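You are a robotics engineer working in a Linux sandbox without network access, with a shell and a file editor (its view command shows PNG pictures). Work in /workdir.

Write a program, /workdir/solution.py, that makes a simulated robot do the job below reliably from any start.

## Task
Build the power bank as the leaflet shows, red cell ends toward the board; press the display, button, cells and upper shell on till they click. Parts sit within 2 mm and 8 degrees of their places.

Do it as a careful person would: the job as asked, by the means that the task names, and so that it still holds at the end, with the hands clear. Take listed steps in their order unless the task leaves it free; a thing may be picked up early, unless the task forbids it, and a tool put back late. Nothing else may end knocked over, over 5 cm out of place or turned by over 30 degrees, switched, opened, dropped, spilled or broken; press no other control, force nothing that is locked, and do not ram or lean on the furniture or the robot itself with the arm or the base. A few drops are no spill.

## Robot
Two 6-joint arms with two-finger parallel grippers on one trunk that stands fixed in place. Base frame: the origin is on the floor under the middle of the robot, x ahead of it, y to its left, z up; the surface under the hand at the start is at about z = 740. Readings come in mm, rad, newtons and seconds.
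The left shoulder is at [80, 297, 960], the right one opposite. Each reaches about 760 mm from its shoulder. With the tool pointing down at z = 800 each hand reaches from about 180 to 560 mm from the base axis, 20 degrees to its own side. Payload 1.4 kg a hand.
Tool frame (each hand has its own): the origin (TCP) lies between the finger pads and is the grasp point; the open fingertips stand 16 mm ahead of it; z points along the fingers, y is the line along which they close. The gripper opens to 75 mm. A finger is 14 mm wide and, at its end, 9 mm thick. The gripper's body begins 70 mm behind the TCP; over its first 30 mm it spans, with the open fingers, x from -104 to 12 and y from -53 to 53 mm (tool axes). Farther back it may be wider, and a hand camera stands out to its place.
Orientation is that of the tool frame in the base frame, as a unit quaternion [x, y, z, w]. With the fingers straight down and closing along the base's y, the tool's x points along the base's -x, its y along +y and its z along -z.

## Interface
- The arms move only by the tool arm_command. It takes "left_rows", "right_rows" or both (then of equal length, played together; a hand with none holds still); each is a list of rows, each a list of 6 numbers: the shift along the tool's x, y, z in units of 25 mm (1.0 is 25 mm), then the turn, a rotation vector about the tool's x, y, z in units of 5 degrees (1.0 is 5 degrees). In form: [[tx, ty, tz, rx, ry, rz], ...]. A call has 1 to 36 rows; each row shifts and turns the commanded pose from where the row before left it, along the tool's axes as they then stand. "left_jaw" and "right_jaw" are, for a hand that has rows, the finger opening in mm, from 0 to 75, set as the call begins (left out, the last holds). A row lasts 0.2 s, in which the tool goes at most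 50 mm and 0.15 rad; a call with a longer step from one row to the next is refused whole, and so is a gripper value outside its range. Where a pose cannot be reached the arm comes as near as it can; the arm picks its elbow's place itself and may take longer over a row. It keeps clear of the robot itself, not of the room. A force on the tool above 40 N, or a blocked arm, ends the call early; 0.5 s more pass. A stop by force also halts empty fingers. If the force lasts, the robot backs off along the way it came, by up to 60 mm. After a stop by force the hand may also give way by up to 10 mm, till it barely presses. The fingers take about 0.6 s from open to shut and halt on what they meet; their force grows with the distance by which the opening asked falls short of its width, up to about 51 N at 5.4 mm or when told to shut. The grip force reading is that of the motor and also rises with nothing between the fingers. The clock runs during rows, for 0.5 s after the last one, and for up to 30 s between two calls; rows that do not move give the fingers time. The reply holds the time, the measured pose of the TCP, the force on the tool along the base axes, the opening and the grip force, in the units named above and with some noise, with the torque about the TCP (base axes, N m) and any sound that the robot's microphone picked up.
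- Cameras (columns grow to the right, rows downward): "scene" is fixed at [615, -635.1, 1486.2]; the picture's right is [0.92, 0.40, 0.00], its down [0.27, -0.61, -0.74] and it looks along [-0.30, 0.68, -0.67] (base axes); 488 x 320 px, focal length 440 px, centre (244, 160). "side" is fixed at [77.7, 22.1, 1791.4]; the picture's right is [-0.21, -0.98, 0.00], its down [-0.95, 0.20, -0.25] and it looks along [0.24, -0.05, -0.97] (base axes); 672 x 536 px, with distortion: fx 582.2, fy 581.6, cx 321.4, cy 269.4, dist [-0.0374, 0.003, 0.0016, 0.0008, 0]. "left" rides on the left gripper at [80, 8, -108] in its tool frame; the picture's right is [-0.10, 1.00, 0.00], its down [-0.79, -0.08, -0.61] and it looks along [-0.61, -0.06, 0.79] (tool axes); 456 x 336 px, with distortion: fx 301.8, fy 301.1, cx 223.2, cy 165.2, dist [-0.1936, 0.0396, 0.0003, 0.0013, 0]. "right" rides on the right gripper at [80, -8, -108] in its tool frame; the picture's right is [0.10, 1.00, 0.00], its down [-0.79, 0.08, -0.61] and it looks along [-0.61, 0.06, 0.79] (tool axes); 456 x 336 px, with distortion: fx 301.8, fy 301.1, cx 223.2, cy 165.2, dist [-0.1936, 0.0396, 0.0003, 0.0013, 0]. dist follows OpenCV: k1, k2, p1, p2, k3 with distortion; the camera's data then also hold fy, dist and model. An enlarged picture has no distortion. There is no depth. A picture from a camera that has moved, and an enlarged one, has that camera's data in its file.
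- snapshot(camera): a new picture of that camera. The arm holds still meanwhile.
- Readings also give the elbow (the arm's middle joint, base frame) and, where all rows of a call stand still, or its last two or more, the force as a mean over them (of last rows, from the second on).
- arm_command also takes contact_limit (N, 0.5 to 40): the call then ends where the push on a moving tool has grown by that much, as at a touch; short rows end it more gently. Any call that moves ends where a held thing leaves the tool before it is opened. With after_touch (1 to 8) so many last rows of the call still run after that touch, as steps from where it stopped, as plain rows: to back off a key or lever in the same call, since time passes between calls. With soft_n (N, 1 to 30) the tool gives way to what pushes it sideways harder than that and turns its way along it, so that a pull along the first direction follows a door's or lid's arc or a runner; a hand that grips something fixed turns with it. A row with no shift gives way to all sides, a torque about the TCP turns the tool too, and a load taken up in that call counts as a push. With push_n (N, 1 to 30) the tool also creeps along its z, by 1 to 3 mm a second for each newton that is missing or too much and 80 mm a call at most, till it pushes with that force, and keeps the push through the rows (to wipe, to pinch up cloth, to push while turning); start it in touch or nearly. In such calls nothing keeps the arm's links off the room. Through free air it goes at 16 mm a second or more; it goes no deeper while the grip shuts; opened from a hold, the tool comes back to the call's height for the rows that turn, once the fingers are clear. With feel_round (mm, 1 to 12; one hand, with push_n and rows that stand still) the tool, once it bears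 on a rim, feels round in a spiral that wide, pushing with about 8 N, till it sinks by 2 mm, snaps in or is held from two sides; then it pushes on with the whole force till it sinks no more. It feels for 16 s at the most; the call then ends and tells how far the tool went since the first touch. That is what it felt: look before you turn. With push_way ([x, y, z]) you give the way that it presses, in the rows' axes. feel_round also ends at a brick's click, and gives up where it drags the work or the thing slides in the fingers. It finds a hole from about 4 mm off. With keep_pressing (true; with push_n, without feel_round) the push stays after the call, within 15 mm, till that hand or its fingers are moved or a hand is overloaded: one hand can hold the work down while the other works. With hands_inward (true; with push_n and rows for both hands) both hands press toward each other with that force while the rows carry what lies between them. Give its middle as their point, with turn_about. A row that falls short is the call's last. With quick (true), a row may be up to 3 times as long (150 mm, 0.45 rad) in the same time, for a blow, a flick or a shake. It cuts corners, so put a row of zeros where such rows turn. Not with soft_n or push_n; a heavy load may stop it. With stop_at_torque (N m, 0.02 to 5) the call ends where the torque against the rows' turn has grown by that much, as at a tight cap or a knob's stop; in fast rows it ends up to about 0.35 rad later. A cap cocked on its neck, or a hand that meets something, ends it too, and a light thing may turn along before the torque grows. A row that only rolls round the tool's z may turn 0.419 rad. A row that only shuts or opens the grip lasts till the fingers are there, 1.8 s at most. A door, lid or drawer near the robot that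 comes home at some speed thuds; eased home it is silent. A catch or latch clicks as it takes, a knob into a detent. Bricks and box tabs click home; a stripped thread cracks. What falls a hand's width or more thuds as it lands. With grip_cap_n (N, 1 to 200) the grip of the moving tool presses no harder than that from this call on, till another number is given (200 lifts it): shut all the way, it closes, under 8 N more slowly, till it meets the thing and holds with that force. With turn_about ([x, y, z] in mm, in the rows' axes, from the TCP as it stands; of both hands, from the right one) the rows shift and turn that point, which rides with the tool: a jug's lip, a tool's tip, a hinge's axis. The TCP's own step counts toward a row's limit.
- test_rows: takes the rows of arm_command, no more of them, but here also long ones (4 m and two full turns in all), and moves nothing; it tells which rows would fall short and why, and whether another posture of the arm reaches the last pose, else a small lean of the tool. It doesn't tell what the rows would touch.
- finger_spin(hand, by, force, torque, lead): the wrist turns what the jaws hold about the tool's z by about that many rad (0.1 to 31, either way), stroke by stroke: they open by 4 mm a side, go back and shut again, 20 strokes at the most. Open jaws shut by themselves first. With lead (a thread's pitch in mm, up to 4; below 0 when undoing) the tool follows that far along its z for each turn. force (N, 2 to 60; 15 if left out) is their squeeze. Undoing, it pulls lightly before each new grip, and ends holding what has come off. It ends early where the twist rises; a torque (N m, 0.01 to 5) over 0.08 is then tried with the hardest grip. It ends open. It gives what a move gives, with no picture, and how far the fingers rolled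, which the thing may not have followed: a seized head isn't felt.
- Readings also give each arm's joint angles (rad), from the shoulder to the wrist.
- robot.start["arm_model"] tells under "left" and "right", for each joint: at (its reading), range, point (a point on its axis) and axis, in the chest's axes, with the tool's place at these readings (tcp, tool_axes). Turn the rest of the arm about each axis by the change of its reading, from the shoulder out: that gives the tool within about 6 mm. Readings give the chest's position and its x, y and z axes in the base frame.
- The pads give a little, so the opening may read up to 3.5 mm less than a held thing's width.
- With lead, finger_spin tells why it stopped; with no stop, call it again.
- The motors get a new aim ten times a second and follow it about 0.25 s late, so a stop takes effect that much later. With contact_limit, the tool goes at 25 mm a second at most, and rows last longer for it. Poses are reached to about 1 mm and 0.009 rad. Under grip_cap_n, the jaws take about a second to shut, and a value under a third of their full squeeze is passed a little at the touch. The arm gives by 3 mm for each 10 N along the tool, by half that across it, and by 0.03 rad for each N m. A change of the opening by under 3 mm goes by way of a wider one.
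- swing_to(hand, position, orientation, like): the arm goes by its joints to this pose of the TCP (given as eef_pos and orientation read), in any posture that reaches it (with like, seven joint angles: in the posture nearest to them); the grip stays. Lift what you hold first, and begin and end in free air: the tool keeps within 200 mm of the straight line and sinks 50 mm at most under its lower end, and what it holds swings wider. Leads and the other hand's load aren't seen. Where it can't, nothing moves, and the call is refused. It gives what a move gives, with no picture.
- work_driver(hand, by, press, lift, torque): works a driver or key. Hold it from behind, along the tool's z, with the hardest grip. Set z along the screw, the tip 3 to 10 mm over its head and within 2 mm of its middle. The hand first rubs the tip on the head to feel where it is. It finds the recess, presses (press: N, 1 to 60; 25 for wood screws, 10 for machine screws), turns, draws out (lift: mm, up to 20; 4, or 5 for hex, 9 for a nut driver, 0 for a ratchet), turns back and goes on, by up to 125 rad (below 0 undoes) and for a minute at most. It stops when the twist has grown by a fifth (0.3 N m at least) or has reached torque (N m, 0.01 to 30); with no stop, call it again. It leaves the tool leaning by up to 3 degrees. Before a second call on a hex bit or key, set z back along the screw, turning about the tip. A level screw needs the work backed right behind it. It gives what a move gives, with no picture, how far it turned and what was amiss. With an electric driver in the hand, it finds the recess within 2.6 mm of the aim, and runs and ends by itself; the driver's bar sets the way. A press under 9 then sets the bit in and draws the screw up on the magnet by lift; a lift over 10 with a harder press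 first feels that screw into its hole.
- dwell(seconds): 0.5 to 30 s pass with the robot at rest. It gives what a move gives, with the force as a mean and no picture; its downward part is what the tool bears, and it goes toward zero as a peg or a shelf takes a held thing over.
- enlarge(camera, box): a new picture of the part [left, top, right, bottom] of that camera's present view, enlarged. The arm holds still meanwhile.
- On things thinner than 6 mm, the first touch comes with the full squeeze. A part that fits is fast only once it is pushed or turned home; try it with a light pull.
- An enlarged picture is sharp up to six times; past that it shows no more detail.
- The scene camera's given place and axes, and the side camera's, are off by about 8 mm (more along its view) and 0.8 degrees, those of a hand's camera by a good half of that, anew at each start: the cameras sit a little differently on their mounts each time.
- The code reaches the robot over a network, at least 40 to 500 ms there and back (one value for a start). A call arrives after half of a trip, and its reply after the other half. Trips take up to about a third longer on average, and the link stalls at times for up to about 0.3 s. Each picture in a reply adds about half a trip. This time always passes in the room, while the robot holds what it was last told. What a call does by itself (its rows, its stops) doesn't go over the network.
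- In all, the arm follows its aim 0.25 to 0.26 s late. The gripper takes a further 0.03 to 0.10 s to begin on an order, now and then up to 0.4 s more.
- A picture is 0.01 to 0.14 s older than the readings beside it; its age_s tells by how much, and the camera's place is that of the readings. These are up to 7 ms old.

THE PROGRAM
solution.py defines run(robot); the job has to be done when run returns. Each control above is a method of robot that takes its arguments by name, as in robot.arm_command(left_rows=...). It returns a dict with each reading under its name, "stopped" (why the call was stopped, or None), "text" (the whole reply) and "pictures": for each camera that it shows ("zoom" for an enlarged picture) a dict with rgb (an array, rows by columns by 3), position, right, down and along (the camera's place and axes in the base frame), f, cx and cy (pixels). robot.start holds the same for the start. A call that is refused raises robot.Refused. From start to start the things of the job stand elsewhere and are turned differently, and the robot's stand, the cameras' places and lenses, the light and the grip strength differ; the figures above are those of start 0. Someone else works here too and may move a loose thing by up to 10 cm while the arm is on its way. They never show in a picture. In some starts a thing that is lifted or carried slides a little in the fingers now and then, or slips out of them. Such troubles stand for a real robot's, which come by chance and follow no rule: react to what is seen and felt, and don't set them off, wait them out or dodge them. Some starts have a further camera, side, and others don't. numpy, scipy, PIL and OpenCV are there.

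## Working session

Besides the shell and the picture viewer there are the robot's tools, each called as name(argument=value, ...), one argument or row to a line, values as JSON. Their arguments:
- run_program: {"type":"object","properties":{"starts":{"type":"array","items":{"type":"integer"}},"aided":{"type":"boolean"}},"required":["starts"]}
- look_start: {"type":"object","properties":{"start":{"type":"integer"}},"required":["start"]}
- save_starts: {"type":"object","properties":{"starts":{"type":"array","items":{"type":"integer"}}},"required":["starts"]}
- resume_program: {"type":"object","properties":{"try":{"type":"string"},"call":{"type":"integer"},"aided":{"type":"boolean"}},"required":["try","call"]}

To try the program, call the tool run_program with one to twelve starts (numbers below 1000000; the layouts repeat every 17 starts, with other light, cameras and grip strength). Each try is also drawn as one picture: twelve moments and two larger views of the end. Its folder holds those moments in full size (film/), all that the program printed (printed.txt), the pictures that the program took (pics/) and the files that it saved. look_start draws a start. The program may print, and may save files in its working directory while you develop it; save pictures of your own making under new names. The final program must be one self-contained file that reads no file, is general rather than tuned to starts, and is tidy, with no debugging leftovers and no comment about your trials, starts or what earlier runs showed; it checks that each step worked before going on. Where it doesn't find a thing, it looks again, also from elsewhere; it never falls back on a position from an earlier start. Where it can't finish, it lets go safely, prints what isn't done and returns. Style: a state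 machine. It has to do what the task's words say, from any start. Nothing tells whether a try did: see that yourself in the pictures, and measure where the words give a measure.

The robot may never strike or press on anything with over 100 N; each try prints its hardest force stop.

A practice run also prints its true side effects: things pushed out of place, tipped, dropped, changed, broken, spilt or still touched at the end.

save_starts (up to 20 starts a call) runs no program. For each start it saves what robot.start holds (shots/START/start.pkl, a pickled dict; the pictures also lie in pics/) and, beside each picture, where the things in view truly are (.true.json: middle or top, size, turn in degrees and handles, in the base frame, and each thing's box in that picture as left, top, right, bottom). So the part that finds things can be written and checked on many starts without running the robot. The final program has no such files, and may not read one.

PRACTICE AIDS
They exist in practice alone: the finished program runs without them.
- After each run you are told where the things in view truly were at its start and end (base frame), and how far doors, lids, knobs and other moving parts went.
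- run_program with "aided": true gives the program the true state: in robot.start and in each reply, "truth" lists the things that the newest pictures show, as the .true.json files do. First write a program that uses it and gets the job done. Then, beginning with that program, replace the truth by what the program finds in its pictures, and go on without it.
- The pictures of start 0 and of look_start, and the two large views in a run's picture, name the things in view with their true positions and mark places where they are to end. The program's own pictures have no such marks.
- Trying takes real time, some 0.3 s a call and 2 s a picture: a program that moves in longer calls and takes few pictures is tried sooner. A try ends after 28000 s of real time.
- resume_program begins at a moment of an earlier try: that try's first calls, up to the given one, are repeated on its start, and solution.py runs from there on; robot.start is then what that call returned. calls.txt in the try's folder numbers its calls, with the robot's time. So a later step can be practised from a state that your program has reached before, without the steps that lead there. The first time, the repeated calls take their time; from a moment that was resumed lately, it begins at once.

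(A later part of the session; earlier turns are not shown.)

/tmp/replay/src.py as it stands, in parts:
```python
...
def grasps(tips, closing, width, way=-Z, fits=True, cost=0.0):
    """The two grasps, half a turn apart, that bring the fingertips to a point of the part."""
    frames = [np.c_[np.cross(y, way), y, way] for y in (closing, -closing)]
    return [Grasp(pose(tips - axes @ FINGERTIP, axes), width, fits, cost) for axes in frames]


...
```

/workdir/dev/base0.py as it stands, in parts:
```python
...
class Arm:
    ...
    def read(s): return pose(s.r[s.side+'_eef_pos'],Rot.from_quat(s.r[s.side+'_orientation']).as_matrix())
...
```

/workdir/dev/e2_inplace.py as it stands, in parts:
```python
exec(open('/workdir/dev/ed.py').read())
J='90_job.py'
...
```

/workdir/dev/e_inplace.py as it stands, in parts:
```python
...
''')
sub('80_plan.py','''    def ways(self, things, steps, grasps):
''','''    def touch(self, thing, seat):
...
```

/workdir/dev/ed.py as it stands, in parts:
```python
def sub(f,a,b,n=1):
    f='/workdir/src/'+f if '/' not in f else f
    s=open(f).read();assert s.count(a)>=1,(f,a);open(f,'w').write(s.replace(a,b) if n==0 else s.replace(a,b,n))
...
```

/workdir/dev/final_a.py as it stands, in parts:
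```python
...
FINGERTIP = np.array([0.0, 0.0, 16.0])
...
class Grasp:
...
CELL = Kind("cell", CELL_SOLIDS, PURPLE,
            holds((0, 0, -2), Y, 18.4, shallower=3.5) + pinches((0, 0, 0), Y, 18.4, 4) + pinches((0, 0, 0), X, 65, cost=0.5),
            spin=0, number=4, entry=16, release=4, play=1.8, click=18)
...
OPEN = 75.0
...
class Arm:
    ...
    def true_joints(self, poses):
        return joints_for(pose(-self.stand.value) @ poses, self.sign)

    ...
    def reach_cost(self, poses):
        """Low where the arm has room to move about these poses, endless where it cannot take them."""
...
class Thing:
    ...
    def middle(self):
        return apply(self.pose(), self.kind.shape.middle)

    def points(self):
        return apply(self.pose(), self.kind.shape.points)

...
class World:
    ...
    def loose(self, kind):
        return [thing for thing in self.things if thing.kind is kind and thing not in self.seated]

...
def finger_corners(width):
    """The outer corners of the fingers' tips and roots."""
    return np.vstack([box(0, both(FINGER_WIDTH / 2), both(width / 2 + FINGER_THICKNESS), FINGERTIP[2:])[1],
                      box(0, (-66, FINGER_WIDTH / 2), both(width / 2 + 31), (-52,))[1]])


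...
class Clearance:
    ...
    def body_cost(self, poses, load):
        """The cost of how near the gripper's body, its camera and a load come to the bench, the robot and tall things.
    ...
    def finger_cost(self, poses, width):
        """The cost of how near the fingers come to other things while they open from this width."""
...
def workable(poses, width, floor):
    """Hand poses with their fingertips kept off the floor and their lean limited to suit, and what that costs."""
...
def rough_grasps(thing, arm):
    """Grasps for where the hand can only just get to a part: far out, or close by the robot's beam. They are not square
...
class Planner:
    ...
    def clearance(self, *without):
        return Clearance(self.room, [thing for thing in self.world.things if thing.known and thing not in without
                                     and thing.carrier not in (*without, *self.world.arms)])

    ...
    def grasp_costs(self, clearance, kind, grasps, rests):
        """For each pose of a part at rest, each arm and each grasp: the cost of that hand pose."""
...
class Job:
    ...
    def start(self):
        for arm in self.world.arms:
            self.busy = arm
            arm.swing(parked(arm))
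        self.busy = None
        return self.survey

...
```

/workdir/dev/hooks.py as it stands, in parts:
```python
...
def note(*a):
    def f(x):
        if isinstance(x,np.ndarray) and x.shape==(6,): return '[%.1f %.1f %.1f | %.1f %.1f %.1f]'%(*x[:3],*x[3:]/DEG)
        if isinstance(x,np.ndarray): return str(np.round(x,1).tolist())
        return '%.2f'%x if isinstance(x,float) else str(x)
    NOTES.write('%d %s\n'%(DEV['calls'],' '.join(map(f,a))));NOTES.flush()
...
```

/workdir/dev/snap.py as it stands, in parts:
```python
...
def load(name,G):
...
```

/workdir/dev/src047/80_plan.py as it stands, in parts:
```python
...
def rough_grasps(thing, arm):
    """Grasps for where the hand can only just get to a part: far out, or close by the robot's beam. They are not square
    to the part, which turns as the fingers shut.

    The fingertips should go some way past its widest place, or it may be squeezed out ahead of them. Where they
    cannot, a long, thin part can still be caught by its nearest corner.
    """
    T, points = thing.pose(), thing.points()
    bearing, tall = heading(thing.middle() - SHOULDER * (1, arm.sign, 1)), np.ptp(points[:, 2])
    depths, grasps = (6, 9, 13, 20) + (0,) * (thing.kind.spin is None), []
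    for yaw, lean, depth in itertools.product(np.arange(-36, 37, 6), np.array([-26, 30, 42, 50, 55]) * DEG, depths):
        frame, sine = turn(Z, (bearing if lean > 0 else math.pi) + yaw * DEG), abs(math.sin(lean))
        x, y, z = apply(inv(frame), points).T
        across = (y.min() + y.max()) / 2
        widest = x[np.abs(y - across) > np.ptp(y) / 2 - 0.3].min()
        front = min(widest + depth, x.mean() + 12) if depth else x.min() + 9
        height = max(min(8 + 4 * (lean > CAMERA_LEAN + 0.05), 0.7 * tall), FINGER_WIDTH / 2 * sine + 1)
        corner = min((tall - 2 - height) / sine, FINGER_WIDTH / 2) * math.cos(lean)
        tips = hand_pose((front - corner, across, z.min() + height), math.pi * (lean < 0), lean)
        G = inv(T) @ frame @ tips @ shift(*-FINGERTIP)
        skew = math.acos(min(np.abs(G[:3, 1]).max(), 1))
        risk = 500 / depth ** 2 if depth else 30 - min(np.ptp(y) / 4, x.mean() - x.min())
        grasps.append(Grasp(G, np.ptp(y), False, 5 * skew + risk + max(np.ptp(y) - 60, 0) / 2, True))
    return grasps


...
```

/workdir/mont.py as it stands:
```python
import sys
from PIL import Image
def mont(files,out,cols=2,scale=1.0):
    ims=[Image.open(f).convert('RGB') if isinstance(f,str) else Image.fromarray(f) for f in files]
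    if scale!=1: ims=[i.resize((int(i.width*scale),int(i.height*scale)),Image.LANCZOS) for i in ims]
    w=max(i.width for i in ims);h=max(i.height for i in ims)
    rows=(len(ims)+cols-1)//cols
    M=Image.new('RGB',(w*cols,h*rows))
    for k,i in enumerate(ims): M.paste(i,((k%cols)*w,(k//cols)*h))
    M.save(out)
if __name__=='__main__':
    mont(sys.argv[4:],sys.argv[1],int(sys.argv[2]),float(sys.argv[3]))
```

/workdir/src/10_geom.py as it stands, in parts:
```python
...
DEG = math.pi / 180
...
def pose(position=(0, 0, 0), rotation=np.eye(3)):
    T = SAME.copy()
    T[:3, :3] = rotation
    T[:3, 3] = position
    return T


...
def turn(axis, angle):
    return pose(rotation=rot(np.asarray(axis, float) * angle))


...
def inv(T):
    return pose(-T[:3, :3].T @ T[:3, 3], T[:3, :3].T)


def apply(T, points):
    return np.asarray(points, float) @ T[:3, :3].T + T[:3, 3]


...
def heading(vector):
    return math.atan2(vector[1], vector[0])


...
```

View /workdir/tmp/a.png

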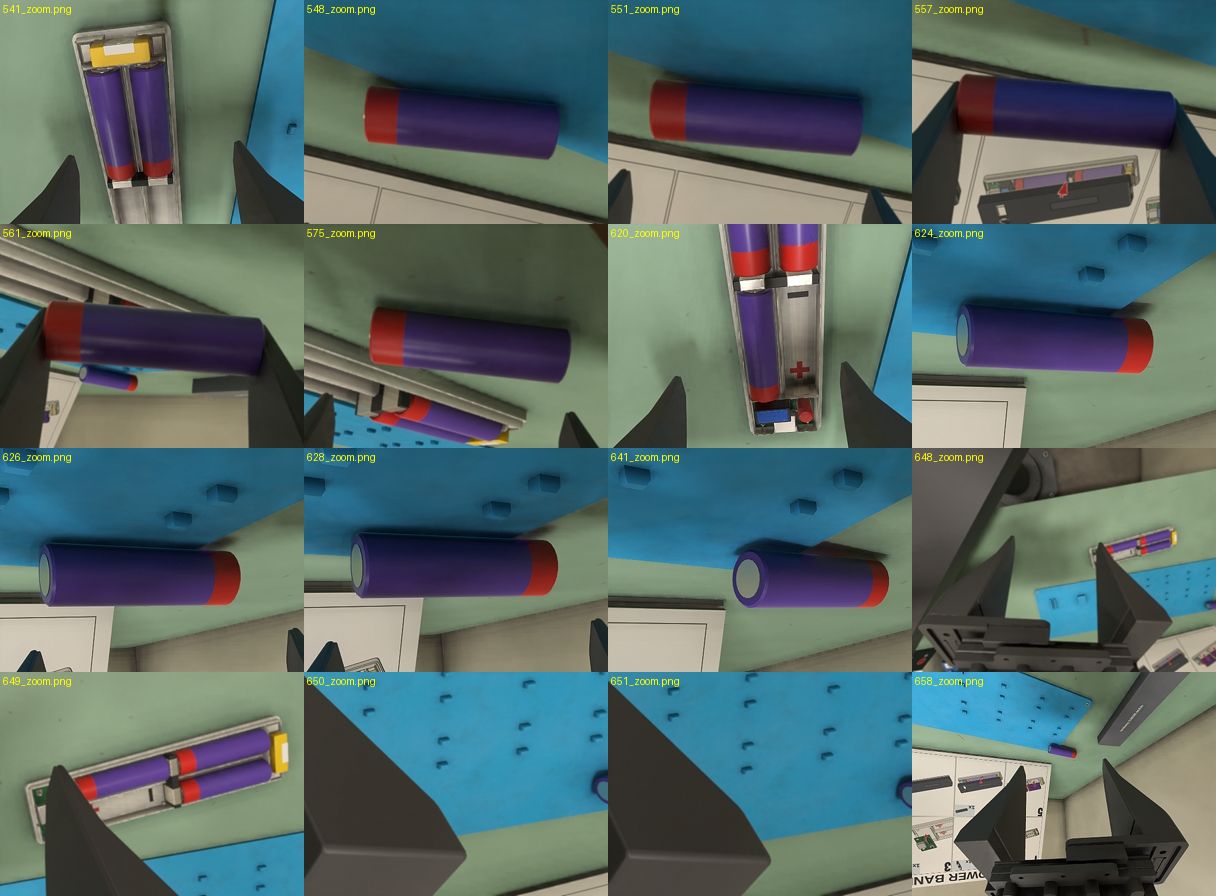

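```bash
cd /workdir && cat dev/far.py dev/hooks.py dev/snap.py dev/p2.py; ls snaps; ls -d runs/*_start{38,140,157,174,191,208,225,242} 2>/dev/null; cat dev/s.py
```

```text
# ---- fetch only the far parts ----
_choose2=Job.choose
def choose2(self):
    if self.missing() or not self.room.drawn or self.holding() or self.unconfirmed() and self.tries[0,'study']<2: return _choose2(self)
    def R(t): return min(np.linalg.norm(t.middle()[:2]-(60,s*300)) for s in (1,-1))
    far=[t for t in self.world.riders(None) if R(t)>DEV.get('R',680) and t.kind not in (LOWER,UPPER) and self.tries[0,id(t)]<5]
    if not far: return self.finish
    thing=min(far,key=R);self.tries[0,id(thing)]+=1
    steps=STEPS[[k for k,_ in STEPS].index(thing.kind):]
    self.move=self.planner.plan([thing],steps);self.move.direct=False
    g=self.move.grasp
    note("MOVE", self.move.thing.kind.name, self.move.arm.side, "r" if g.rough else self.move.thing.kind.grasps.index(g), self.move.direct, self.move.cost)
    note('  plan',thing.middle(),'w %.0f c %.1f'%(g.width,g.cost),(joints_for(self.grip_pose(),self.move.arm.sign)*100).round().tolist())
    if self.move.cost>HOPELESS: self.tries[0,id(thing)]=9;return self.choose
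    thing=self.move.thing
    alike = inv(thing.pose()) @ self.move.origin
    self.world.belief.assign(thing.node, lambda: thing.node.value @ alike)
    return self.approach
Job.choose=choose2
_aside=Job.set_aside
def aside(self):
    if self.move.thing.kind is LOWER: return _aside(self)
    keep=globals()['STEPS'];globals()['STEPS']=keep[[k for k,_ in keep].index(self.move.thing.kind):]
    try: return _aside(self)
    finally: globals()['STEPS']=keep
Job.set_aside=aside
# ---- development hooks ----
import pickle, time, os, traceback
NAMES={'white lower shell':LOWER,'black contact bar':BAR,'yellow torch module':TORCH,'green charger board':BOARD,'blue charge display':DISPLAY,'red button cap':BUTTON,'purple cell':CELL,'grey upper shell':UPPER}
DEV=dict(calls=0,n=0,truth=[],log=[],replies=[],t0=time.time());NOTES=open('notes.txt','w')
def note(*a):
    def f(x):
        if isinstance(x,np.ndarray) and x.shape==(6,): return '[%.1f %.1f %.1f | %.1f %.1f %.1f]'%(*x[:3],*x[3:]/DEG)
        if isinstance(x,np.ndarray): return str(np.round(x,1).tolist())
        return '%.2f'%x if isinstance(x,float) else str(x)
    NOTES.write('%d %s\n'%(DEV['calls'],' '.join(map(f,a))));NOTES.flush()
class Proxy:
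    def __init__(s,robot): s.robot=robot;s.start=robot.start;s.Refused=robot.Refused;DEV['truth']=robot.start.get('truth',[])
    def __getattr__(s,name):
        def call(**k):
            if DEV['calls']>DEV.get('cap',2200): raise RuntimeError('call cap')
            try: r=getattr(s.robot,name)(**k)
            except s.Refused as e:
                DEV['calls']+=1;DEV['replies'].append(('refused',k,str(e)));note('REFUSED',name,str(e)[:200]);raise
            DEV['calls']+=1
            DEV['replies'].append((name,k,dict(r,pictures={c:{a:b for a,b in p.items() if a!='rgb'} for c,p in r.get('pictures',{}).items()})))
            if r.get('truth'):DEV['truth']=r['truth']
            extra=[l for l in r['text'].split('\n') if l and not l.startswith(('left_','right_','time_s','chest','left joints','right joints','truth','head pan','stops so far'))]
            if extra and name!='enlarge' and 'every row is in' not in r['text'] or any('heard' in l for l in extra):note('REPLY',r.get('stopped'),[l[:150] for l in extra])
            return r
        return call
def overlay(pic,items,others=(),text=''):
    im=np.clip(pic.rgb,0,255).astype('u1')
    for shape,T in items:
        o=find_outline(pic,shape,T,others)
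        if not len(o.points): continue
        off,cl=find_edges(pic,o,3)
        for p,a,c in zip(o.pixels,off,cl):
            cv2.circle(im,tuple(int(round(v*16)) for v in p),12,(0,255,0) if abs(a)<1.3 and c>.15 else (255,0,255),-1,cv2.LINE_AA,4)
    cv2.putText(im,text,(4,14),0,0.5,(255,255,0),1)
    return im
def save_overlay(picture,shape,T,others,name,text):
    DEV['n']+=1;cv2.imwrite('m%03d_%d_%s.jpg'%(DEV['calls'],DEV['n'],name[:3]),overlay(picture,[(shape,T)],others,'%d %s %s'%(DEV['calls'],name,text))[...,::-1])
def record(world,arm,thing,picture,fit,ok,what):
    DEV['log'].append(dict(call=DEV['calls'],what=what,kind=thing.kind.name,ok=ok,support=fit.support,side=arm.side,balance=arm.balance,f=picture.f,centre=picture.centre,eye=picture.eye,T=fit.T,width=arm.width,hand=arm.pose(),me=world.things.index(thing),
        seated=[world.things.index(t) for t in world.seated],
        things=[(t.kind.name,t.pose(),'arm' if isinstance(t.carrier,Arm) else 'shell' if t.carrier else None) if t.known else None for t in world.things]))
_fit=fit_shape
def fit_shape(picture,shape,T,prior,spread,others=(),*a,**k):
    f=_fit(picture,shape,T,prior,spread,others,*a,**k);DEV['fit']=(f,shape,others,prior);DEV['fits']=DEV.get('fits',[])[-3:]+[f];return f
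_take=World.take_in
def take_in(self,arm,thing,picture,fit):
    f,shape,others,prior=DEV['fit']
    save_overlay(picture,shape,fit.T,others,thing.kind.name,'%.2f %d'%(fit.support,fit.count));record(self,arm,thing,picture,fit,True,'take')
    note('  see',thing.kind.name,fit.support,fit.count,twist(inv(prior)@fit.T))
    _take(self,arm,thing,picture,fit)
World.take_in=take_in
_measure=World.measure
def measure(self,arm,thing,picture,*a,**k):
    ok=_measure(self,arm,thing,picture,*a,**k)
    if not ok:
        f,shape,others,prior=DEV['fit'];f=max(DEV['fits'][-2:],key=lambda f:f.support)
        save_overlay(picture,shape,f.T,others,thing.kind.name,'FAIL %.2f %d'%(f.support,f.count));record(self,arm,thing,picture,f,False,'measure')
        note('UNSEEN',thing.kind.name,f.support,f.count,twist(inv(prior)@f.T))
    return ok
World.measure=measure
_rec=recognise
def recognise(picture,kind,shape,point,others,tumbled=False):
    m=_rec(picture,kind,shape,point,others,tumbled)
    note('  rec',kind.name+'*'*tumbled,m.sure(),float(m.likeness),m.fit.support,m.fit.count,float(m.in_view),apply(m.fit.T,shape.middle),kind.face_down(m.fit.T))
    if not m.sure() and m.likeness>-1: save_overlay(picture,shape,m.fit.T,others,kind.name,'NO %.2f %.2f'%(m.likeness,m.fit.support))
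    return m
_choose=Job.choose
def choose(self):
    if not DEV.get('listed') and self.room.drawn and not self.missing():
        DEV['listed']=True
        for t in self.world.things: note('THING',t.kind.name,*((t.middle(),heading(t.pose()[:3,0])/DEG,t.kind.face_down(t.pose())) if t.known else ['MISSING']))
        if DEV.get('survey_only'): return None
    return _choose(self)
Job.choose=choose
def run(robot):
    job=Job(Proxy(robot));DEV['job']=job
    try: job.run()
    except Exception: note(traceback.format_exc());print('CRASH',traceback.format_exc()[-300:])
    finally:
        for a in job.world.arms: note(a.side,'offsets',(a.offsets.value*1000).round().tolist(),'sag',a.sag.value*1000,'stand',a.stand.value)
        note('real time',time.time()-DEV['t0']);pickle.dump(DEV['log'],open('log.pkl','wb'));pickle.dump((robot.start,DEV['replies']),open('replies.pkl','wb'))
"""snap.py RUN [upto]: replays a run and pickles the state (room, things, arms) to /workdir/snaps/RUN_upto.pkl; load(name) rebuilds a Job in the present source."""
import sys,pickle,os,types
sys.path.insert(0,'/workdir/dev')
import numpy as np
def save(run,upto=None):
    from replay import replay
    G=replay('/workdir/runs/'+run,upto);job=G['DEV']['job'];w=job.world
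    S=dict(run=run,room={k:getattr(job.room,k) for k in('bench','ground','inside','mat') if hasattr(job.room,k)},nodes=[n.value for n in w.belief.nodes],cov=w.belief.cov,
           things=[(t.known,None if t.carrier is None else 'shell' if t.carrier is w.shell else t.carrier.side) for t in w.things],
           seated={k:w.things.index(t) for k,t in enumerate(w.seated)},arms=[dict(joints=a.joints,command=a.command,trim=a.trim,balance=a.balance,width=a.width) for a in w.arms],
           start=job.robot.start)
    os.makedirs('/workdir/snaps',exist_ok=True);pickle.dump(S,open('/workdir/snaps/%s_%s.pkl'%(run,upto or 'end'),'wb'))
def load(name,G):
    S=pickle.load(open('/workdir/snaps/%s.pkl'%name,'rb'))
    job=G['Job'](types.SimpleNamespace(start=S['start'],Refused=Exception));w=job.world
    for k,v in S['room'].items(): setattr(job.room,k,v)
    job.room.drawn=True
    for n,v in zip(w.belief.nodes,S['nodes']): n.value=v
    w.belief.cov=S['cov']
    for t,(known,c) in zip(w.things,S['things']): t.known=known;t.carrier={None:None,'shell':w.shell,'left':w.arms[0],'right':w.arms[1]}[c]
    for k,i in S['seated'].items(): w.seated.append(w.things[i])
    for a,d in zip(w.arms,S['arms']): a.__dict__.update(d)
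    return job
if __name__=='__main__': save(sys.argv[1],int(sys.argv[2]) if len(sys.argv)>2 else None)
exec(open('/workdir/dev/lib.py').read())
import snap
def show(job,m):
    H=workable((m.origin@m.grasp.G)[None],m.grasp.width,m.thing.points()[:,2].min())[0][0]
    return '%-12s %s %s direct %d rough %d fits %d w %.0f c %.1f lean %.0f cost %.1f joints %s'%(m.thing.kind.name,m.thing.middle()[:2].round(),m.arm.side[0],m.direct,m.grasp.rough,m.grasp.fits,m.grasp.width,m.grasp.cost,math.atan2(-H[2,0],-H[2,2])/DEG,m.cost,joints_for(H,m.arm.sign).round(2)[[2,3,5]])
if __name__=='__main__':
  for name in sys.argv[1:]:
    job=snap.load(name,globals());pl=job.planner;n=len(job.seated);print(name,'shell cost',pl.shell_costs(job.shell.pose()[None],STEPS[n:]))
    t0=time.time();print(show(job,pl.plan([job.shell],STEPS[n:])),'%.1fs'%(time.time()-t0))
    cells=job.world.loose(CELL)
    for k in range(n,10):
        kind=STEPS[k][0];t=cells.pop() if kind is CELL else job.world.loose(kind)[0]
        if t.known and (t.middle()[0]>640 or len(sys.argv)<3): t0=time.time();print(show(job,pl.plan([t],STEPS[k:])),'%.1fs'%(time.time()-t0))
019_start11_584.pkl
019_start15_end.pkl
019_start16_289.pkl
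019_start4_end.pkl
019_start6_end.pkl
019_start7_end.pkl
019_start8_232.pkl
023_start68_88.pkl
023_start72_105.pkl
023_start75_127.pkl
023_start83_233.pkl
024_start89_634.pkl
024_start91_124.pkl
027_start132_229.pkl
027_start132_352.pkl
029_start149_172.pkl
032_start183_209.pkl
034_start183_161.pkl
runs/028_start140
runs/028_start157
runs/028_start38
runs/029_start174
runs/032_start191
runs/036_start208
runs/037_start225
runs/045_start242
"""s.py pattern: one line per move"""
import sys,glob,re
for d in sorted(glob.glob('/workdir/runs/'+sys.argv[1])):
    print('==',d.split('/')[-1],open(d+'/printed.txt').read().strip()[-110:].replace('\n',' | '));out=[];al=0
    lo,hi=(int(sys.argv[2]),int(sys.argv[3])) if len(sys.argv)>3 else (0,1e9)
    for l in open(d+'/notes.txt'):
        w=l.split()
        if len(w)<2 or not w[0].isdigit() or not lo<=int(w[0])<=hi: continue
        nums=lambda:re.findall(r'-?\d+\.\d+|inf',l)
        if w[1]=='align': al+=1;continue
        if w[1] in('see','rec','THING','in','left','right','real','width'): continue
        if al: out.append('a%d'%al);al=0
        if w[1]=='MOVE': out.append('\n%s %s %s%s%s %.0f:'%(w[0],w[2][:4],w[-4][0].upper(),w[-3],'' if w[-2]=='True' else '~',float(w[-1])))
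        elif w[1]=='at': n=nums();out.append('g(%.0f,%.0f,%.0f)'%tuple(map(float,n[:3])))
        elif w[1]=='down': n=nums();out.append('D%.0f(%.1f,%.1f)'%tuple(map(float,n[:3])))
        elif w[1]=='caught?': out.append('c%.0f'%float(nums()[-1])+'?'*(w[2]=='False'))
        elif w[1]=='pushed': n=nums();out.append('PUSH(%.0f,%.0f,%.0f)'%tuple(map(float,n[:3])))
        elif w[1]=='BLIND': out.append('B')
        elif w[1]=='pressed': out.append('P%.0f'%float(nums()[2]))
        elif w[1]=='fingertips': out.append('F%.0f'%float(nums()[2]))
        elif w[1]=='INSPECT': out.append('I=%s'%nums()[0])
        elif w[1]=='set': out.append('aside')
        elif w[1]=='UNSEEN': out.append('?'+w[2][:3])
        elif w[1]=='REPLY': out.append('!' if 'snap' in l else '<%s>'%l[10:70].strip())
        else: out.append('<%s>'%l[:80].strip())
    print(' '.join(out).lstrip('\n'))
```

```bash
cd /workdir && cp solution.py dev/final_a.py && cat dev/lib.py | head -20; grep -A3 "MOVE.* r " runs/028_start{38,140,157}/notes.txt runs/029_start174/notes.txt runs/032_start191/notes.txt runs/036_start208/notes.txt runs/037_start225/notes.txt runs/045_start242/notes.txt | grep "MOVE\|plan" | cut -c1-200; for r in 029_start174 032_start191 036_start208 037_start225 045_start242; do echo $r; grep -A60 "MOVE cell.* r " runs/$r/notes.txt | grep "MOVE\|at grip\|width\|in hand" | head -8; done; grep -n "CELL = " -A8 src/23_kinds.py; sed -n 1,50p src/23_kinds.py
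```

```text
import pickle,sys,time,glob,os,json
from PIL import Image
sys.path.insert(0,'/workdir')
from mont import mont
from scipy.optimize import least_squares
sys.path.insert(0,'/workdir/dev');import build
open('/tmp/lib_src.py','w').write(build.source());exec(compile(build.source(),'/tmp/lib_src.py','exec'))
exec(open('/workdir/dev/params.py').read())
np.set_printoptions(precision=2,suppress=True,linewidth=170)
def campose(p):
    U,_,V=np.linalg.svd(np.c_[p['right'],p['down'],p['along']]);return pose(p['position'],U@V)
def truth_pose(t):
    n=NAMES[t['name']];T=pose(t['centre'],rot(Z*t['yaw']*DEG))
    return T if n=='cell' else T@shift(z=-t['size'][2]/2)
def draw(pic,items,scale=1,others=(),text=''):
    im=cv2.resize(np.clip(pic.rgb,0,255).astype('u1'),None,fx=scale,fy=scale,interpolation=cv2.INTER_CUBIC)
    for k,(shape,T) in enumerate(items):
        o=find_outline(pic,shape,T,[x for j,x in enumerate(items) if j!=k]+list(others))
        if not len(o.points): continue
        off,cl=find_edges(pic,o,3)
runs/028_start38/notes.txt:102 MOVE cell left r False 54.69
runs/028_start38/notes.txt-102   plan [701.5, 48.1, 750.1] w 65 c 11.1 [-42.0, 129.0, 91.0, 1.0, -21.0, -15.0]
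runs/028_start140/notes.txt:97 MOVE cell right r False 57.33
runs/028_start140/notes.txt-97   plan [703.2, 45.5, 750.5] w 35 c 7.6 [47.0, 143.0, 62.0, 15.0, -11.0, -8.0]
runs/028_start157/notes.txt:86 MOVE cell left r False 58.84
runs/028_start157/notes.txt-86   plan [704.6, 50.7, 751.1] w 65 c 11.1 [-42.0, 130.0, 89.0, 3.0, -21.0, -15.0]
runs/029_start174/notes.txt:605 MOVE cell left r False 60.71
runs/032_start191/notes.txt:293 MOVE display right r False 16.28
runs/032_start191/notes.txt:303 MOVE display right r False 24.02
runs/032_start191/notes.txt:309 MOVE display right r False 28.66
runs/032_start191/notes.txt:313 MOVE display right r False 18.53
runs/032_start191/notes.txt:317 MOVE display right r False 30.51
runs/032_start191/notes.txt:586 MOVE cell left r False 59.10
runs/032_start191/notes.txt:592 MOVE cell left r False 63.87
runs/032_start191/notes.txt:607 MOVE cell left r False 69.01
runs/036_start208/notes.txt:315 MOVE display right r False 15.74
runs/036_start208/notes.txt:670 MOVE cell left r False 58.31
runs/036_start208/notes.txt:749 MOVE cell left r False 15.08
runs/037_start225/notes.txt:296 MOVE display right r False 15.48
runs/037_start225/notes.txt:560 MOVE cell left r False 56.61
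runs/045_start242/notes.txt:285 MOVE display right r False 15.89
runs/045_start242/notes.txt:294 MOVE display right r False 18.79
runs/045_start242/notes.txt:593 MOVE cell left r False 58.52
029_start174
605 MOVE cell left r False 60.71
618 at grip [4.7 1.2 0.4 | -0.2 -0.2 -0.1]
620 width 17.20
628 in hand [-25.8, -3.5, -4.7] [48.6, -2.5, 35.8] 
635 MOVE cell left 0 True 2.08
643 at grip [1.2 -1.1 0.4 | 0.1 -0.2 0.1]
644 width 17.30
646 in hand [-0.4, -0.0, 0.7] [0.1, 0.3, -0.1] 9.82
032_start191
586 MOVE cell left r False 59.10
592 MOVE cell left r False 63.87
603 at grip [-32.1 -6.5 3.6 | 0.7 -6.9 -1.5]
603 width 74.90
607 MOVE cell left r False 69.01
619 at grip [2.8 -2.9 3.4 | 0.2 -0.1 0.2]
621 width 17.60
624 in hand [-26.4, -3.2, -3.1] [47.9, 0.1, 34.0] 
036_start208
670 MOVE cell left r False 58.31
678 at grip [1.9 1.0 -1.0 | -0.3 -0.2 -0.1]
680 width 17.40
683 in hand [-24.4, -3.2, 0.1] [49.0, -0.4, 34.9] 
687 in hand [-24.5, -3.2, 0.1] [49.0, -1.0, 35.2] 
700 MOVE cell left 0 True 2.36
712 at grip [-0.8 -0.1 0.7 | -0.1 -0.2 0.1]
713 width 17.50
037_start225
560 MOVE cell left r False 56.61
570 at grip [2.8 1.4 -0.5 | -0.4 0.4 0.0]
572 width 17.10
575 in hand [-16.0, -4.2, 6.0] [43.5, 0.8, 30.9] 
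588 MOVE cell right 61 False 11.68
601 at grip [0.3 -0.5 1.1 | 0.2 0.2 0.1]
602 width 63.90
605 in hand [-0.1, 1.8, 0.5] [-0.4, -0.1, -0.0] 
045_start242
593 MOVE cell left r False 58.52
604 at grip [0.8 0.9 0.3 | -0.8 0.0 -0.4]
606 width 17.50
610 in hand [-25.8, -3.4, -0.4] [47.9, -1.9, 35.2] 
614 in hand [-25.3, -3.4, -0.2] [48.1, -2.2, 35.5] 
622 MOVE cell left 0 True 2.01
632 at grip [-1.2 1.2 1.1 | -0.2 -0.3 0.5]
633 width 17.60
101:CELL = Kind("cell", CELL_SOLIDS, PURPLE,
102-            holds((0, 0, -2), Y, 18.4, shallower=3.5) + pinches((0, 0, 0), Y, 18.4, 4) + pinches((0, 0, 0), X, 65, cost=0.5),
103-            spin=0, number=4, entry=16, release=4, play=1.8, click=18)
104-UPPER = Kind("upper shell", UPPER_SOLIDS, GREY,
105-             holds((0, 0, 7), Y, 48.3) + [grasp for x in (0, -55, 55) for grasp in pinches((x, 0, 8), Y, 48.3, cost=abs(x) / 25)],
106-             marks=(((69.3, 13, 16), 5.8, True), ((-69.3, -13, 16), 5.8, False)), entry=17, click=28)
107-KINDS = (LOWER, UPPER, BOARD, TORCH, CELL, DISPLAY, BAR, BUTTON)
108-
109-# The leaflet's steps: each part with its seat in the lower shell, whose x points to the board.
# ---------------------------------------------------------------------------
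# The parts: how they can lie, how they are held and where they belong
# ---------------------------------------------------------------------------

FINGERTIP = np.array([0.0, 0.0, 16.0])
HEEL = np.array([-50.0, 0.0, -5.0])     # the corner of the fingers' broad part
FINGER_WIDTH, FINGER_THICKNESS = 14.0, 9.0
TIP_CORNERS = FINGERTIP + np.outer(both(FINGER_WIDTH / 2), X)
HALF_TURNS = (SAME, turn(Z, math.pi))


@dataclass(eq=False)
class Grasp:
    G: np.ndarray       # the tool in the part's frame
    width: float
    fits: bool          # whether the part can go into the shell in this grasp
    cost: float
    rough: bool = False     # whether the part may turn as the fingers shut on it

    def manner(self):
        """What it shares with the grasps that are alike but for a turn about the part's upright axis."""
        return self.width, *self.G[2].round(2)


def tool_on(tips, closing, way):
    """The tool's pose with the fingertips at a point."""
    return pose(tips, np.c_[np.cross(closing, way), closing, way]) @ shift(*-FINGERTIP)


def holds(tips, closing, width, cost=0.0, shallower=0.0, leans=(0, 14, 26)):
    """Grasps from above, in which a part can go into the shell. The leaning ones reach farther, and may be shallower."""
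    return [Grasp(tool_on(tips + shallower * math.sin(lean) * Z, y, rot(-y * lean) @ -Z), width, True, cost + 10 * lean)
            for lean in np.multiply(leans, DEG) for y in (closing, -closing)]


def pinches(point, closing, width, past=3.0, cost=0.0):
    """Grasps from all round a closing axis, with the fingertips so many mm past a point of the part."""
    ways = [rot(closing * angle) @ (X if abs(closing[2]) > 0.5 else -Z) for angle in np.arange(24) * 15 * DEG]
    return [Grasp(tool_on(point + past * way, y, way), width, False, cost) for way in ways for y in (closing, -closing)]


def down_to(level, grasps):
    """Those of these grasps that come from above, with the fingertips' lower corners brought to a level."""
    return [replace(grasp, G=shift(z=level - apply(grasp.G, TIP_CORNERS)[:, 2].min()) @ grasp.G)
            for grasp in grasps if grasp.G[2, 2] < -0.6]


@dataclass(eq=False)
class Kind:
    name: str
```

```bash
cd /workdir && python3 dev/build.py dev/hooks.py dev/far.py && cat src/70_room.py | sed -n 70,160p
```

```text
    def draw(self, things):
        """Draws the map anew. What lies under these things counts as bench."""
        self.beneath |= Clearance(self, things).wide > BENCH_TOP + MAT_THICKNESS
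        cells = np.dstack([MAP_CELLS, np.full(MAP_CELLS.shape[:2], BENCH_TOP)])
        seen = np.zeros((3, *MAP_CELLS.shape[:2]), bool)
        for arm, joints, picture, label in self.views:
            picture.eye = arm.pose_at(joints) @ arm.mount.value
            found = cv2.remap(label, np.float32(picture.project(cells)), None, cv2.INTER_NEAREST)
            seen |= found == np.arange(3)[:, None, None]
        bench, mat = (cv2.morphologyEx(np.uint8(mask), cv2.MORPH_OPEN, disc(8)) for mask in seen[1:])
        mat = cv2.fillConvexPoly(np.zeros_like(mat), largest_outline(cv2.morphologyEx(mat, cv2.MORPH_CLOSE, disc(16))), 1)
        free = cv2.morphologyEx(bench | mat, cv2.MORPH_CLOSE, disc(44))
        under = self.beneath & cv2.fillConvexPoly(np.zeros_like(free), largest_outline(free), 1)
        bench, free = bench | under, free | under
        behind = free[cells_of(MAP_CELLS * np.linspace(0.3, 1, 40)[:, None, None, None])].any(0)
        corners = MAP_CELLS[tuple(cv2.approxPolyDP(largest_outline(free), 3, True)[:, 0].T[::-1])]
        for a, b in zip(corners, np.roll(corners, 1, 0)):
            outward = np.array([b[1] - a[1], a[0] - b[0]])
            outward *= np.sign(outward @ (a - corners.mean(0)))
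            if np.linalg.norm(outward) > 80 and outward @ a > 0:
                behind |= MAP_CELLS @ outward > a @ outward
        tall = cv2.morphologyEx(np.uint8(behind & (free == 0)), cv2.MORPH_OPEN, disc(16))
        self.inside = GRID * (cv2.distanceTransform(tall, cv2.DIST_L2, 5) - cv2.distanceTransform(1 - tall, cv2.DIST_L2, 5))
        self.drawn = True
        self.bench = (cv2.erode(bench, disc(8)) > 0) & (cv2.dilate(mat, disc(8)) == 0) & (cv2.erode(free, disc(24)) > 0)
        self.ground = np.float32(BENCH_TOP + MAT_THICKNESS * cv2.erode(mat, disc(6)))
        self.mat = np.float32((BENCH_TOP + MAT_THICKNESS) * cv2.dilate(mat, disc(4)))


class Clearance:
    """Rates hand poses against the room and some things in it."""

    def __init__(self, room, things):
        self.room = room
        tops, solids = np.zeros_like(room.ground), []
        for thing in things:
            T = thing.pose()
            solids += [apply(T, points) for _, points in thing.kind.solids]
        for points in sorted(solids, key=lambda points: points[:, 2].max()):
            cv2.fillConvexPoly(tops, cv2.convexHull(np.stack(cells_of(points)[::-1], -1)), points[:, 2].max())
        self.tops, self.near, self.about = tops, cv2.dilate(tops, disc(2)), cv2.dilate(tops, disc(8))
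        self.wide = np.maximum(cv2.dilate(tops, disc(12)) + HOVER, room.ground)

    def body_cost(self, poses, load):
        """The cost of how near the gripper's body, its camera and a load come to the bench, the robot and tall things.

        Tall things may lean back, as a card that stands there does, so a high point may reach over them at a price.
        """
        points = np.vstack([CAMERA_POINTS, BODY_POINTS, load]) @ poses[:, :3, :3].transpose(0, 2, 1) + poses[:, None, :3, 3]
        where, height = cells_of(points), points[..., 2] - BENCH_TOP
        inside = self.room.inside[where]
        low = (points[..., 2] - self.wide[where])[:, :points.shape[1] - len(load)].min(1)
        fouls = np.maximum((inside - 0.33 * height + 8).max(1), 1 - low)
        x, y, z = np.moveaxis(points, -1, 0)
        column = np.maximum(COLUMN_RADIUS - np.hypot(x - SHOULDER[0], np.abs(y) - SHOULDER[1]), TRUNK_FRONT - x)
        robot = np.maximum(np.minimum(BEAM_FRONT - x, BEAM_TOP - z), np.minimum(column, COLUMN_TOP - z)).max(1)
        fouls = np.maximum(fouls, robot)
        return (np.where(fouls > 0, 50 + fouls, 0) + np.clip(inside.max(1) + 25, 0, None) / 15
                + np.clip(3 - low / 4, 0, 3) + np.clip(4 + robot / 5, 0, 4))

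    def finger_cost(self, poses, width):
        """The cost of how near the fingers come to other things while they open from this width."""
        cost = 0.0
        for play, tops, margin, price in ((5, self.tops, 2, 8.0), (9, self.tops, 2, 3.0), (9, self.near, 2, 3.0),
                                          (16, self.about, 2, 0.5), (12, self.room.mat, -0.5, 2.0)):
            points = finger_points(min(width + play, OPEN)) @ poses[:, :3, :3].transpose(0, 2, 1) + poses[:, None, :3, 3]
            cost = cost + price * (points[..., 2] < tops[cells_of(points)] + margin).sum(1) ** 0.25
        return cost

    def play(self, T, width):
        """How much wider than a part the fingers can be on their way down to it."""
        for play, tops in ((18, self.about), (13, self.about), (9, self.near)):
            points = apply(T, np.vstack([finger_points(width + more) for more in (6, play + 2)]))
            if (points[:, 2] > tops[cells_of(points)] + 2).all():
                return play
        return 6

    def lift(self, T, width):
        """How far a hand has to rise from a pose to hover over all things, with its fingers at any opening up to this."""
        points = apply(T, np.vstack([finger_points(opening) for opening in np.linspace(0, min(width, OPEN), 4)]))
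        return float((self.wide[cells_of(points)] - points[:, 2]).max())

    def cost(self, arm, poses, width):
        cost = arm.reach_cost(poses) + 2 * (1 + poses[:, 2, 2])
        cost += arm.reach_cost(shift(z=20) @ poses) + np.minimum(arm.reach_cost(shift(z=50) @ poses), 3)
        some = np.flatnonzero(np.isfinite(cost))
        for part in np.array_split(some, 1 + len(some) // 2000):
            cost[part] += self.body_cost(poses[part], finger_corners(min(width + 18, OPEN))) + self.finger_cost(poses[part], width)
        return cost
```

run_program(
  starts=[429],
)

```text
start 429: the program ran to its end; ended at 162 s after 147 calls; force stops 0; side effects: none; picture: runs/050_start429/film.png
truly, at the start (base frame, mm): white lower shell middle [429.0, 41.0, 747.0], turned -131.0 degrees; black contact bar middle [477.0, -11.0, 751.0], turned 106.0 degrees; yellow torch module middle [300.0, -179.0, 748.0], turned 48.0 degrees; green charger board middle [458.0, -85.0, 747.0], turned -76.0 degrees; blue charge display middle [649.0, -68.0, 747.0], turned 169.0 degrees; red button cap middle [360.0, -63.0, 748.0], turned 35.0 degrees; purple cell middle [503.0, 203.0, 749.0], turned 100.0 degrees; purple cell middle [700.0, 50.0, 752.0], turned 51.0 degrees; purple cell middle [588.0, -96.0, 752.0], turned -108.0 degrees; purple cell middle [273.0, -24.0, 749.0], turned 87.0 degrees; grey upper shell middle [657.0, 209.0, 748.0], turned 147.0 degrees; red banana plug middle [168.0, -369.0, 745.0], turned -135.0 degrees; red banana plug middle [213.0, -324.0, 745.0], turned -135.0 degrees; wiring chart middle [292.0, -731.0, 873.0], turned -135.0 degrees; red test lead middle [113.0, -269.0, 743.0]
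truly, at the end (base frame, mm): white lower shell middle [428.0, 41.0, 747.0], turned -130.0 degrees; black contact bar middle [477.0, -11.0, 751.0], turned 106.0 degrees; yellow torch module middle [300.0, -179.0, 748.0], turned 48.0 degrees; green charger board middle [458.0, -85.0, 747.0], turned -76.0 degrees; blue charge display middle [649.0, -68.0, 747.0], turned 169.0 degrees; red button cap middle [360.0, -63.0, 748.0], turned 35.0 degrees; purple cell middle [503.0, 203.0, 749.0], turned 100.0 degrees; purple cell middle [331.0, 54.0, 749.0], turned -88.0 degrees; purple cell middle [588.0, -96.0, 752.0], turned -108.0 degrees; purple cell middle [273.0, -24.0, 749.0], turned 87.0 degrees; grey upper shell middle [657.0, 209.0, 748.0], turned 147.0 degrees; red banana plug middle [213.0, -324.0, 745.0], turned -135.0 degrees; red banana plug middle [168.0, -369.0, 745.0], turned -135.0 degrees
Not done, as None. Still to be fitted: torch, contact bar, board, display, button, cell, cell, cell, cell, upper shell.
```

```bash
cd /workdir && grep -v " see \| rec \|THING" runs/050_start429/notes.txt | cut -c1-160 | tail -32; n=$(grep "MOVE cell" runs/050_start429/notes.txt | head -1 | cut -d' ' -f1); echo $n; time python3 dev/snap.py 050_start429 $n; ls snaps | tail -2
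```

```text
114 MOVE cell left r False 58.42
114   plan [703.1, 52.8, 750.8] w 65 c 11.1 [-41.0, 128.0, 91.0, 1.0, -21.0, -15.0]
120 align 0 4.43 [-0.3 3.2 -3.8 | -0.3 0.1 0.2]
122 align 1 0.92 [-0.1 0.5 -1.1 | -0.0 -0.5 -0.7]
125 at grip [5.7 -1.9 3.4 | 0.1 -0.4 -0.5]
127 width 17.70
130 UNSEEN cell 0.20 8 [-1.9 0.5 5.0 | 0.0 9.9 -0.3]
131 in hand [-28.4, -3.2, -5.1] [47.9, 0.3, 34.5] 
135 UNSEEN cell 0.36 27 [0.5 -0.3 6.0 | -0.0 -12.5 -0.6]
136 UNSEEN cell 0.45 23 [-0.4 0.6 7.5 | -0.1 -15.5 1.0]
144 set aside True [-0.2 3.3 0.0 | -0.0 -0.1 1.9]
147 left offsets [10.0, 8.0, -9.0, -79.0, 28.0, -21.0] sag [0.1, 13.3, 14.4, -13.5] stand [-21.3, 4.8, 4.5]
147 right offsets [-1.0, 3.0, -5.0, -8.0, 16.0, -33.0] sag [6.8, 5.1, 8.5, 0.9] stand [-3.5, 4.2, 3.9]
147 real time 136.03
114
034_start183_161.pkl
050_start429_114.pkl
real	0m22.046s
user	0m24.353s
sys	0m0.727s
```

```bash
cd /workdir && cat > dev/t60.py <<'E'
exec(open('/workdir/dev/lib.py').read())
import snap
job=snap.load('050_start429_114',globals());pl=job.planner
cell=max(job.world.loose(CELL),key=lambda t:t.middle()[0])
def table(n=14):
    cl=pl.clearance(cell);T=cell.pose()
    print('cell',cell.middle(),heading(T[:3,0])/DEG)
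    rows=[]
    for side,arm in enumerate(job.world.arms):
        gs=rough_grasps(cell,arm)+CELL.grasps
        costs=pl.grasp_costs(cl,CELL,gs,T[None])[0,side]
        for k in np.argsort(costs)[:n]:
            if not np.isfinite(costs[k]): break
            g=gs[k];H,c=workable((T@g.G)[None],g.width,cell.points()[:,2].min());h=H[0]
            tip=apply(h,FINGERTIP);hd=heading(h[:3,2])
            rel=apply(inv(pose(cell.middle())@turn(Z,hd)),tip)
            print(arm.side[0],'r' if g.rough else ' ','cost %.1f own %.1f reach %.1f body %.1f fing %.1f'%(costs[k],g.cost,arm.reach_cost(H)[0]*2,cl.body_cost(H,finger_corners(min(g.width+18,OPEN)))[0],cl.finger_cost(H,g.width)[0]),
              'w %.0f hd %.0f lean %.0f tip rel'%(g.width,hd/DEG,math.atan2(-h[2,0],-h[2,2])/DEG),rel.round(1),arm.true_joints(h).round(2)[[2,3,4,5]])
table()
cell.node.value=pose((727,66,751))@turn(Z,38*DEG)
table(6)
E
python3 dev/t60.py
```

```text
cell [703.13  52.83 750.8 ] 51.04950382434758
l r cost 39.8 own 11.1 reach 22.3 body 2.1 fing 0.0 w 65 hd -9 lean 54 tip rel [-4.   0.   2.3] [ 0.62  0.16 -0.2  -0.15]
l r cost 40.3 own 11.3 reach 23.1 body 1.6 fing 0.0 w 66 hd -15 lean 54 tip rel [-0.6  0.   2.3] [ 0.61  0.15 -0.1  -0.07]
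l r cost 42.3 own 18.8 reach 17.5 body 1.6 fing 0.0 w 65 hd -9 lean 54 tip rel [-7.   0.   2.3] [ 0.68  0.13 -0.21 -0.15]
l r cost 43.0 own 19.0 reach 18.0 body 1.6 fing 0.0 w 66 hd -15 lean 54 tip rel [-3.6  0.   2.3] [ 0.67  0.12 -0.1  -0.07]
l r cost 43.2 own 10.5 reach 26.4 body 2.1 fing 0.0 w 62 hd -3 lean 54 tip rel [-7.3  0.   2.3] [ 0.58  0.2  -0.31 -0.23]
l r cost 45.4 own 18.2 reach 20.7 body 2.1 fing 0.0 w 62 hd -3 lean 54 tip rel [-10.3   0.    2.3] [ 0.64  0.17 -0.31 -0.23]
l r cost 45.9 own 11.1 reach 29.1 body 1.5 fing 0.0 w 67 hd -21 lean 54 tip rel [2.9 0.  2.3] [0.56 0.17 0.   0.  ]
l r cost 46.9 own 18.9 reach 22.2 body 1.5 fing 0.0 w 67 hd -21 lean 54 tip rel [-0.1  0.   2.3] [0.62 0.14 0.   0.  ]
l r cost 48.3 own 17.5 reach 25.0 body 1.5 fing 0.0 w 66 hd -33 lean 54 tip rel [-2.8  0.   2.3] [0.59 0.17 0.21 0.15]
l r cost 50.2 own 18.4 reach 26.0 body 1.5 fing 0.0 w 67 hd -27 lean 54 tip rel [0.7 0.  2.3] [0.58 0.16 0.1  0.07]
l r cost 51.7 own 16.5 reach 29.4 body 1.5 fing 0.0 w 65 hd -39 lean 54 tip rel [-6.2  0.   2.3] [0.55 0.21 0.31 0.23]
r r cost 46.7 own 15.3 reach 24.9 body 2.3 fing 0.0 w 35 hd 35 lean 54 tip rel [-25.5   0.    2.3] [ 0.6   0.15 -0.11 -0.08]
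r r cost 48.7 own 15.8 reach 26.5 body 2.3 fing 0.0 w 41 hd 29 lean 54 tip rel [-23.5   0.    2.3] [ 0.58  0.16 -0.01 -0.  ]
r r cost 121.5 own 14.8 reach 30.0 body 72.7 fing 0.0 w 29 hd 41 lean 54 tip rel [-27.2   0.    2.3] [ 0.55  0.19 -0.22 -0.16]
cell [726.91  65.93 751.  ] 38.0
```

```bash
cd /workdir && cat > solution.py <<'E'
import numpy as np
def run(robot):
    def show(tag,r):
        p=robot.enlarge(camera='left',box=[76,60,380,284])
        t=[x for x in p.get('truth',[]) if 'cell' in x['name'] and x['centre'][0]>650]
        print(tag,r['left_eef_pos'],r['left_width'],r['left_force'],[(x['centre'],x['yaw']) for x in t])
    show('start',robot.start);print(robot.start['left_joint angles'])
    for w in (66,60,52,42,30,0):
        show(w,robot.arm_command(left_rows=[[0]*6],left_jaw=w,grip_cap_n=5))
E
```

```text
(no output)
```

resume_program(
  try="049_start429",
  call=573,
  aided=true,
)

```text
start 429: the program ran to its end; ended at 1155 s after 13 calls; force stops 0; side effects: pb cell is still touched; picture: runs/051_start429/film.png
truly, at the start (base frame, mm): white lower shell middle [429.0, 41.0, 747.0], turned -131.0 degrees; black contact bar middle [477.0, -11.0, 751.0], turned 106.0 degrees; yellow torch module middle [300.0, -179.0, 748.0], turned 48.0 degrees; green charger board middle [458.0, -85.0, 747.0], turned -76.0 degrees; blue charge display middle [649.0, -68.0, 747.0], turned 169.0 degrees; red button cap middle [360.0, -63.0, 748.0], turned 35.0 degrees; purple cell middle [503.0, 203.0, 749.0], turned 100.0 degrees; purple cell middle [700.0, 50.0, 752.0], turned 51.0 degrees; purple cell middle [588.0, -96.0, 752.0], turned -108.0 degrees; purple cell middle [273.0, -24.0, 749.0], turned 87.0 degrees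; grey upper shell middle [657.0, 209.0, 748.0], turned 147.0 degrees; red banana plug middle [168.0, -369.0, 745.0], turned -135.0 degrees; red banana plug middle [213.0, -324.0, 745.0], turned -135.0 degrees; wiring chart middle [292.0, -731.0, 873.0], turned -135.0 degrees; red test lead middle [113.0, -269.0, 743.0]
truly, at the end (base frame, mm): white lower shell middle [434.0, 44.0, 747.0], turned -129.0 degrees; black contact bar middle [437.0, 45.0, 755.0], turned 141.0 degrees; yellow torch module middle [489.0, 110.0, 751.0], turned -129.0 degrees; green charger board middle [385.0, -16.0, 749.0], turned -129.0 degrees; blue charge display middle [384.0, -6.0, 755.0], turned 51.0 degrees; red button cap middle [403.0, -23.0, 754.0], turned -18.0 degrees; purple cell middle [471.0, 72.0, 752.0], turned -129.0 degrees; purple cell middle [719.0, 48.0, 752.0], turned -10.0 degrees; purple cell middle [407.0, 31.0, 756.0], turned -124.0 degrees; purple cell middle [454.0, 86.0, 752.0], turned -129.0 degrees; grey upper shell middle [657.0, 209.0, 748.0], turned 147.0 degrees; leaflet middle [721.0, -208.0, 873.0], turned -129.0 degrees; red banana plug middle [213.0, -324.0, 745.0], turned -135.0 degrees; red banana plug middle [168.0, -369.0, 745.0], turned -135.0 degrees
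start [695.2, 52.7, 747.4] 74.9 [-3.5, 1.8, 0.4] [([700.0, 50.0, 752.0], 51.0)]
[0.421, 1.457, 0.0, 0.579, 0.234, 1.799, 0.124]
66 [697.8, 50.7, 751.1] 65.9 [11.4, -4.5, -4.2] [([700.0, 51.0, 752.0], 51.0)]
60 [694.7, 51.7, 745.6] 59.9 [-6.6, 3.5, 1.3] [([701.0, 54.0, 752.0], 51.0)]
52 [694.3, 51.2, 746.3] 53.0 [-4.3, 2.1, 0.7] [([702.0, 57.0, 752.0], 50.0)]
42 [695.3, 51.4, 745.7] 41.2 [-2.2, 1.0, 0.0] [([704.0, 61.0, 752.0], 48.0)]
30 [694.6, 51.1, 746.4] 30.3 [-2.6, 0.8, 0.2] [([712.0, 58.0, 752.0], 22.0)]
0 [697.7, 52.1, 748.9] 17.7 [3.3, -1.1, 2.6] [([719.0, 48.0, 752.0], -10.0)]
```

```bash
cd /workdir && python3 - <<'E'
exec(open('dev/ed.py').read())
sub('80_plan.py','''    cannot, a long, thin part can still be caught by its nearest corner.
''','''    cannot, a long, thin part can still be caught by its nearest corner. A cell rolls away from a fingertip that meets
    its flank steeply.
''')
sub('80_plan.py','''        grasps.append(Grasp(G, np.ptp(y), False,''','''        flank_end = max(x[np.argmax(side * y - 0.6 * x)] for side in (-1, 1))
        risk += 20 * (thing.kind is CELL and flank_end > front - 5)
        grasps.append(Grasp(G, np.ptp(y), False,''')
E
python3 dev/t60.py | cut -c1-150 | head -8
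cat >> dev/far.py <<'E'
_load=Job.see_load
def load(self,picture=None):
    r=_load(self,picture);note('  TIP',apply(inv(self.move.thing.node.value),FINGERTIP));return r
Job.see_load=load
E
python3 dev/build.py dev/hooks.py dev/far.py
```

```text
cell [703.13  52.83 750.8 ] 51.04950382434758
l r cost 45.9 own 11.1 reach 29.1 body 1.5 fing 0.0 w 67 hd -21 lean 54 tip rel [2.9 0.  2.3] [0.56 0.17 0.   0.  ]
l r cost 48.3 own 17.5 reach 25.0 body 1.5 fing 0.0 w 66 hd -33 lean 54 tip rel [-2.8  0.   2.3] [0.59 0.17 0.21 0.15]
l r cost 50.2 own 18.4 reach 26.0 body 1.5 fing 0.0 w 67 hd -27 lean 54 tip rel [0.7 0.  2.3] [0.58 0.16 0.1  0.07]
l r cost 51.7 own 16.5 reach 29.4 body 1.5 fing 0.0 w 65 hd -39 lean 54 tip rel [-6.2  0.   2.3] [0.55 0.21 0.31 0.23]
l r cost 59.8 own 31.1 reach 22.3 body 2.1 fing 0.0 w 65 hd -9 lean 54 tip rel [-4.   0.   2.3] [ 0.62  0.16 -0.2  -0.15]
l r cost 60.3 own 31.3 reach 23.1 body 1.6 fing 0.0 w 66 hd -15 lean 54 tip rel [-0.6  0.   2.3] [ 0.61  0.15 -0.1  -0.07]
l r cost 62.3 own 38.8 reach 17.5 body 1.6 fing 0.0 w 65 hd -9 lean 54 tip rel [-7.   0.   2.3] [ 0.68  0.13 -0.21 -0.15]
```

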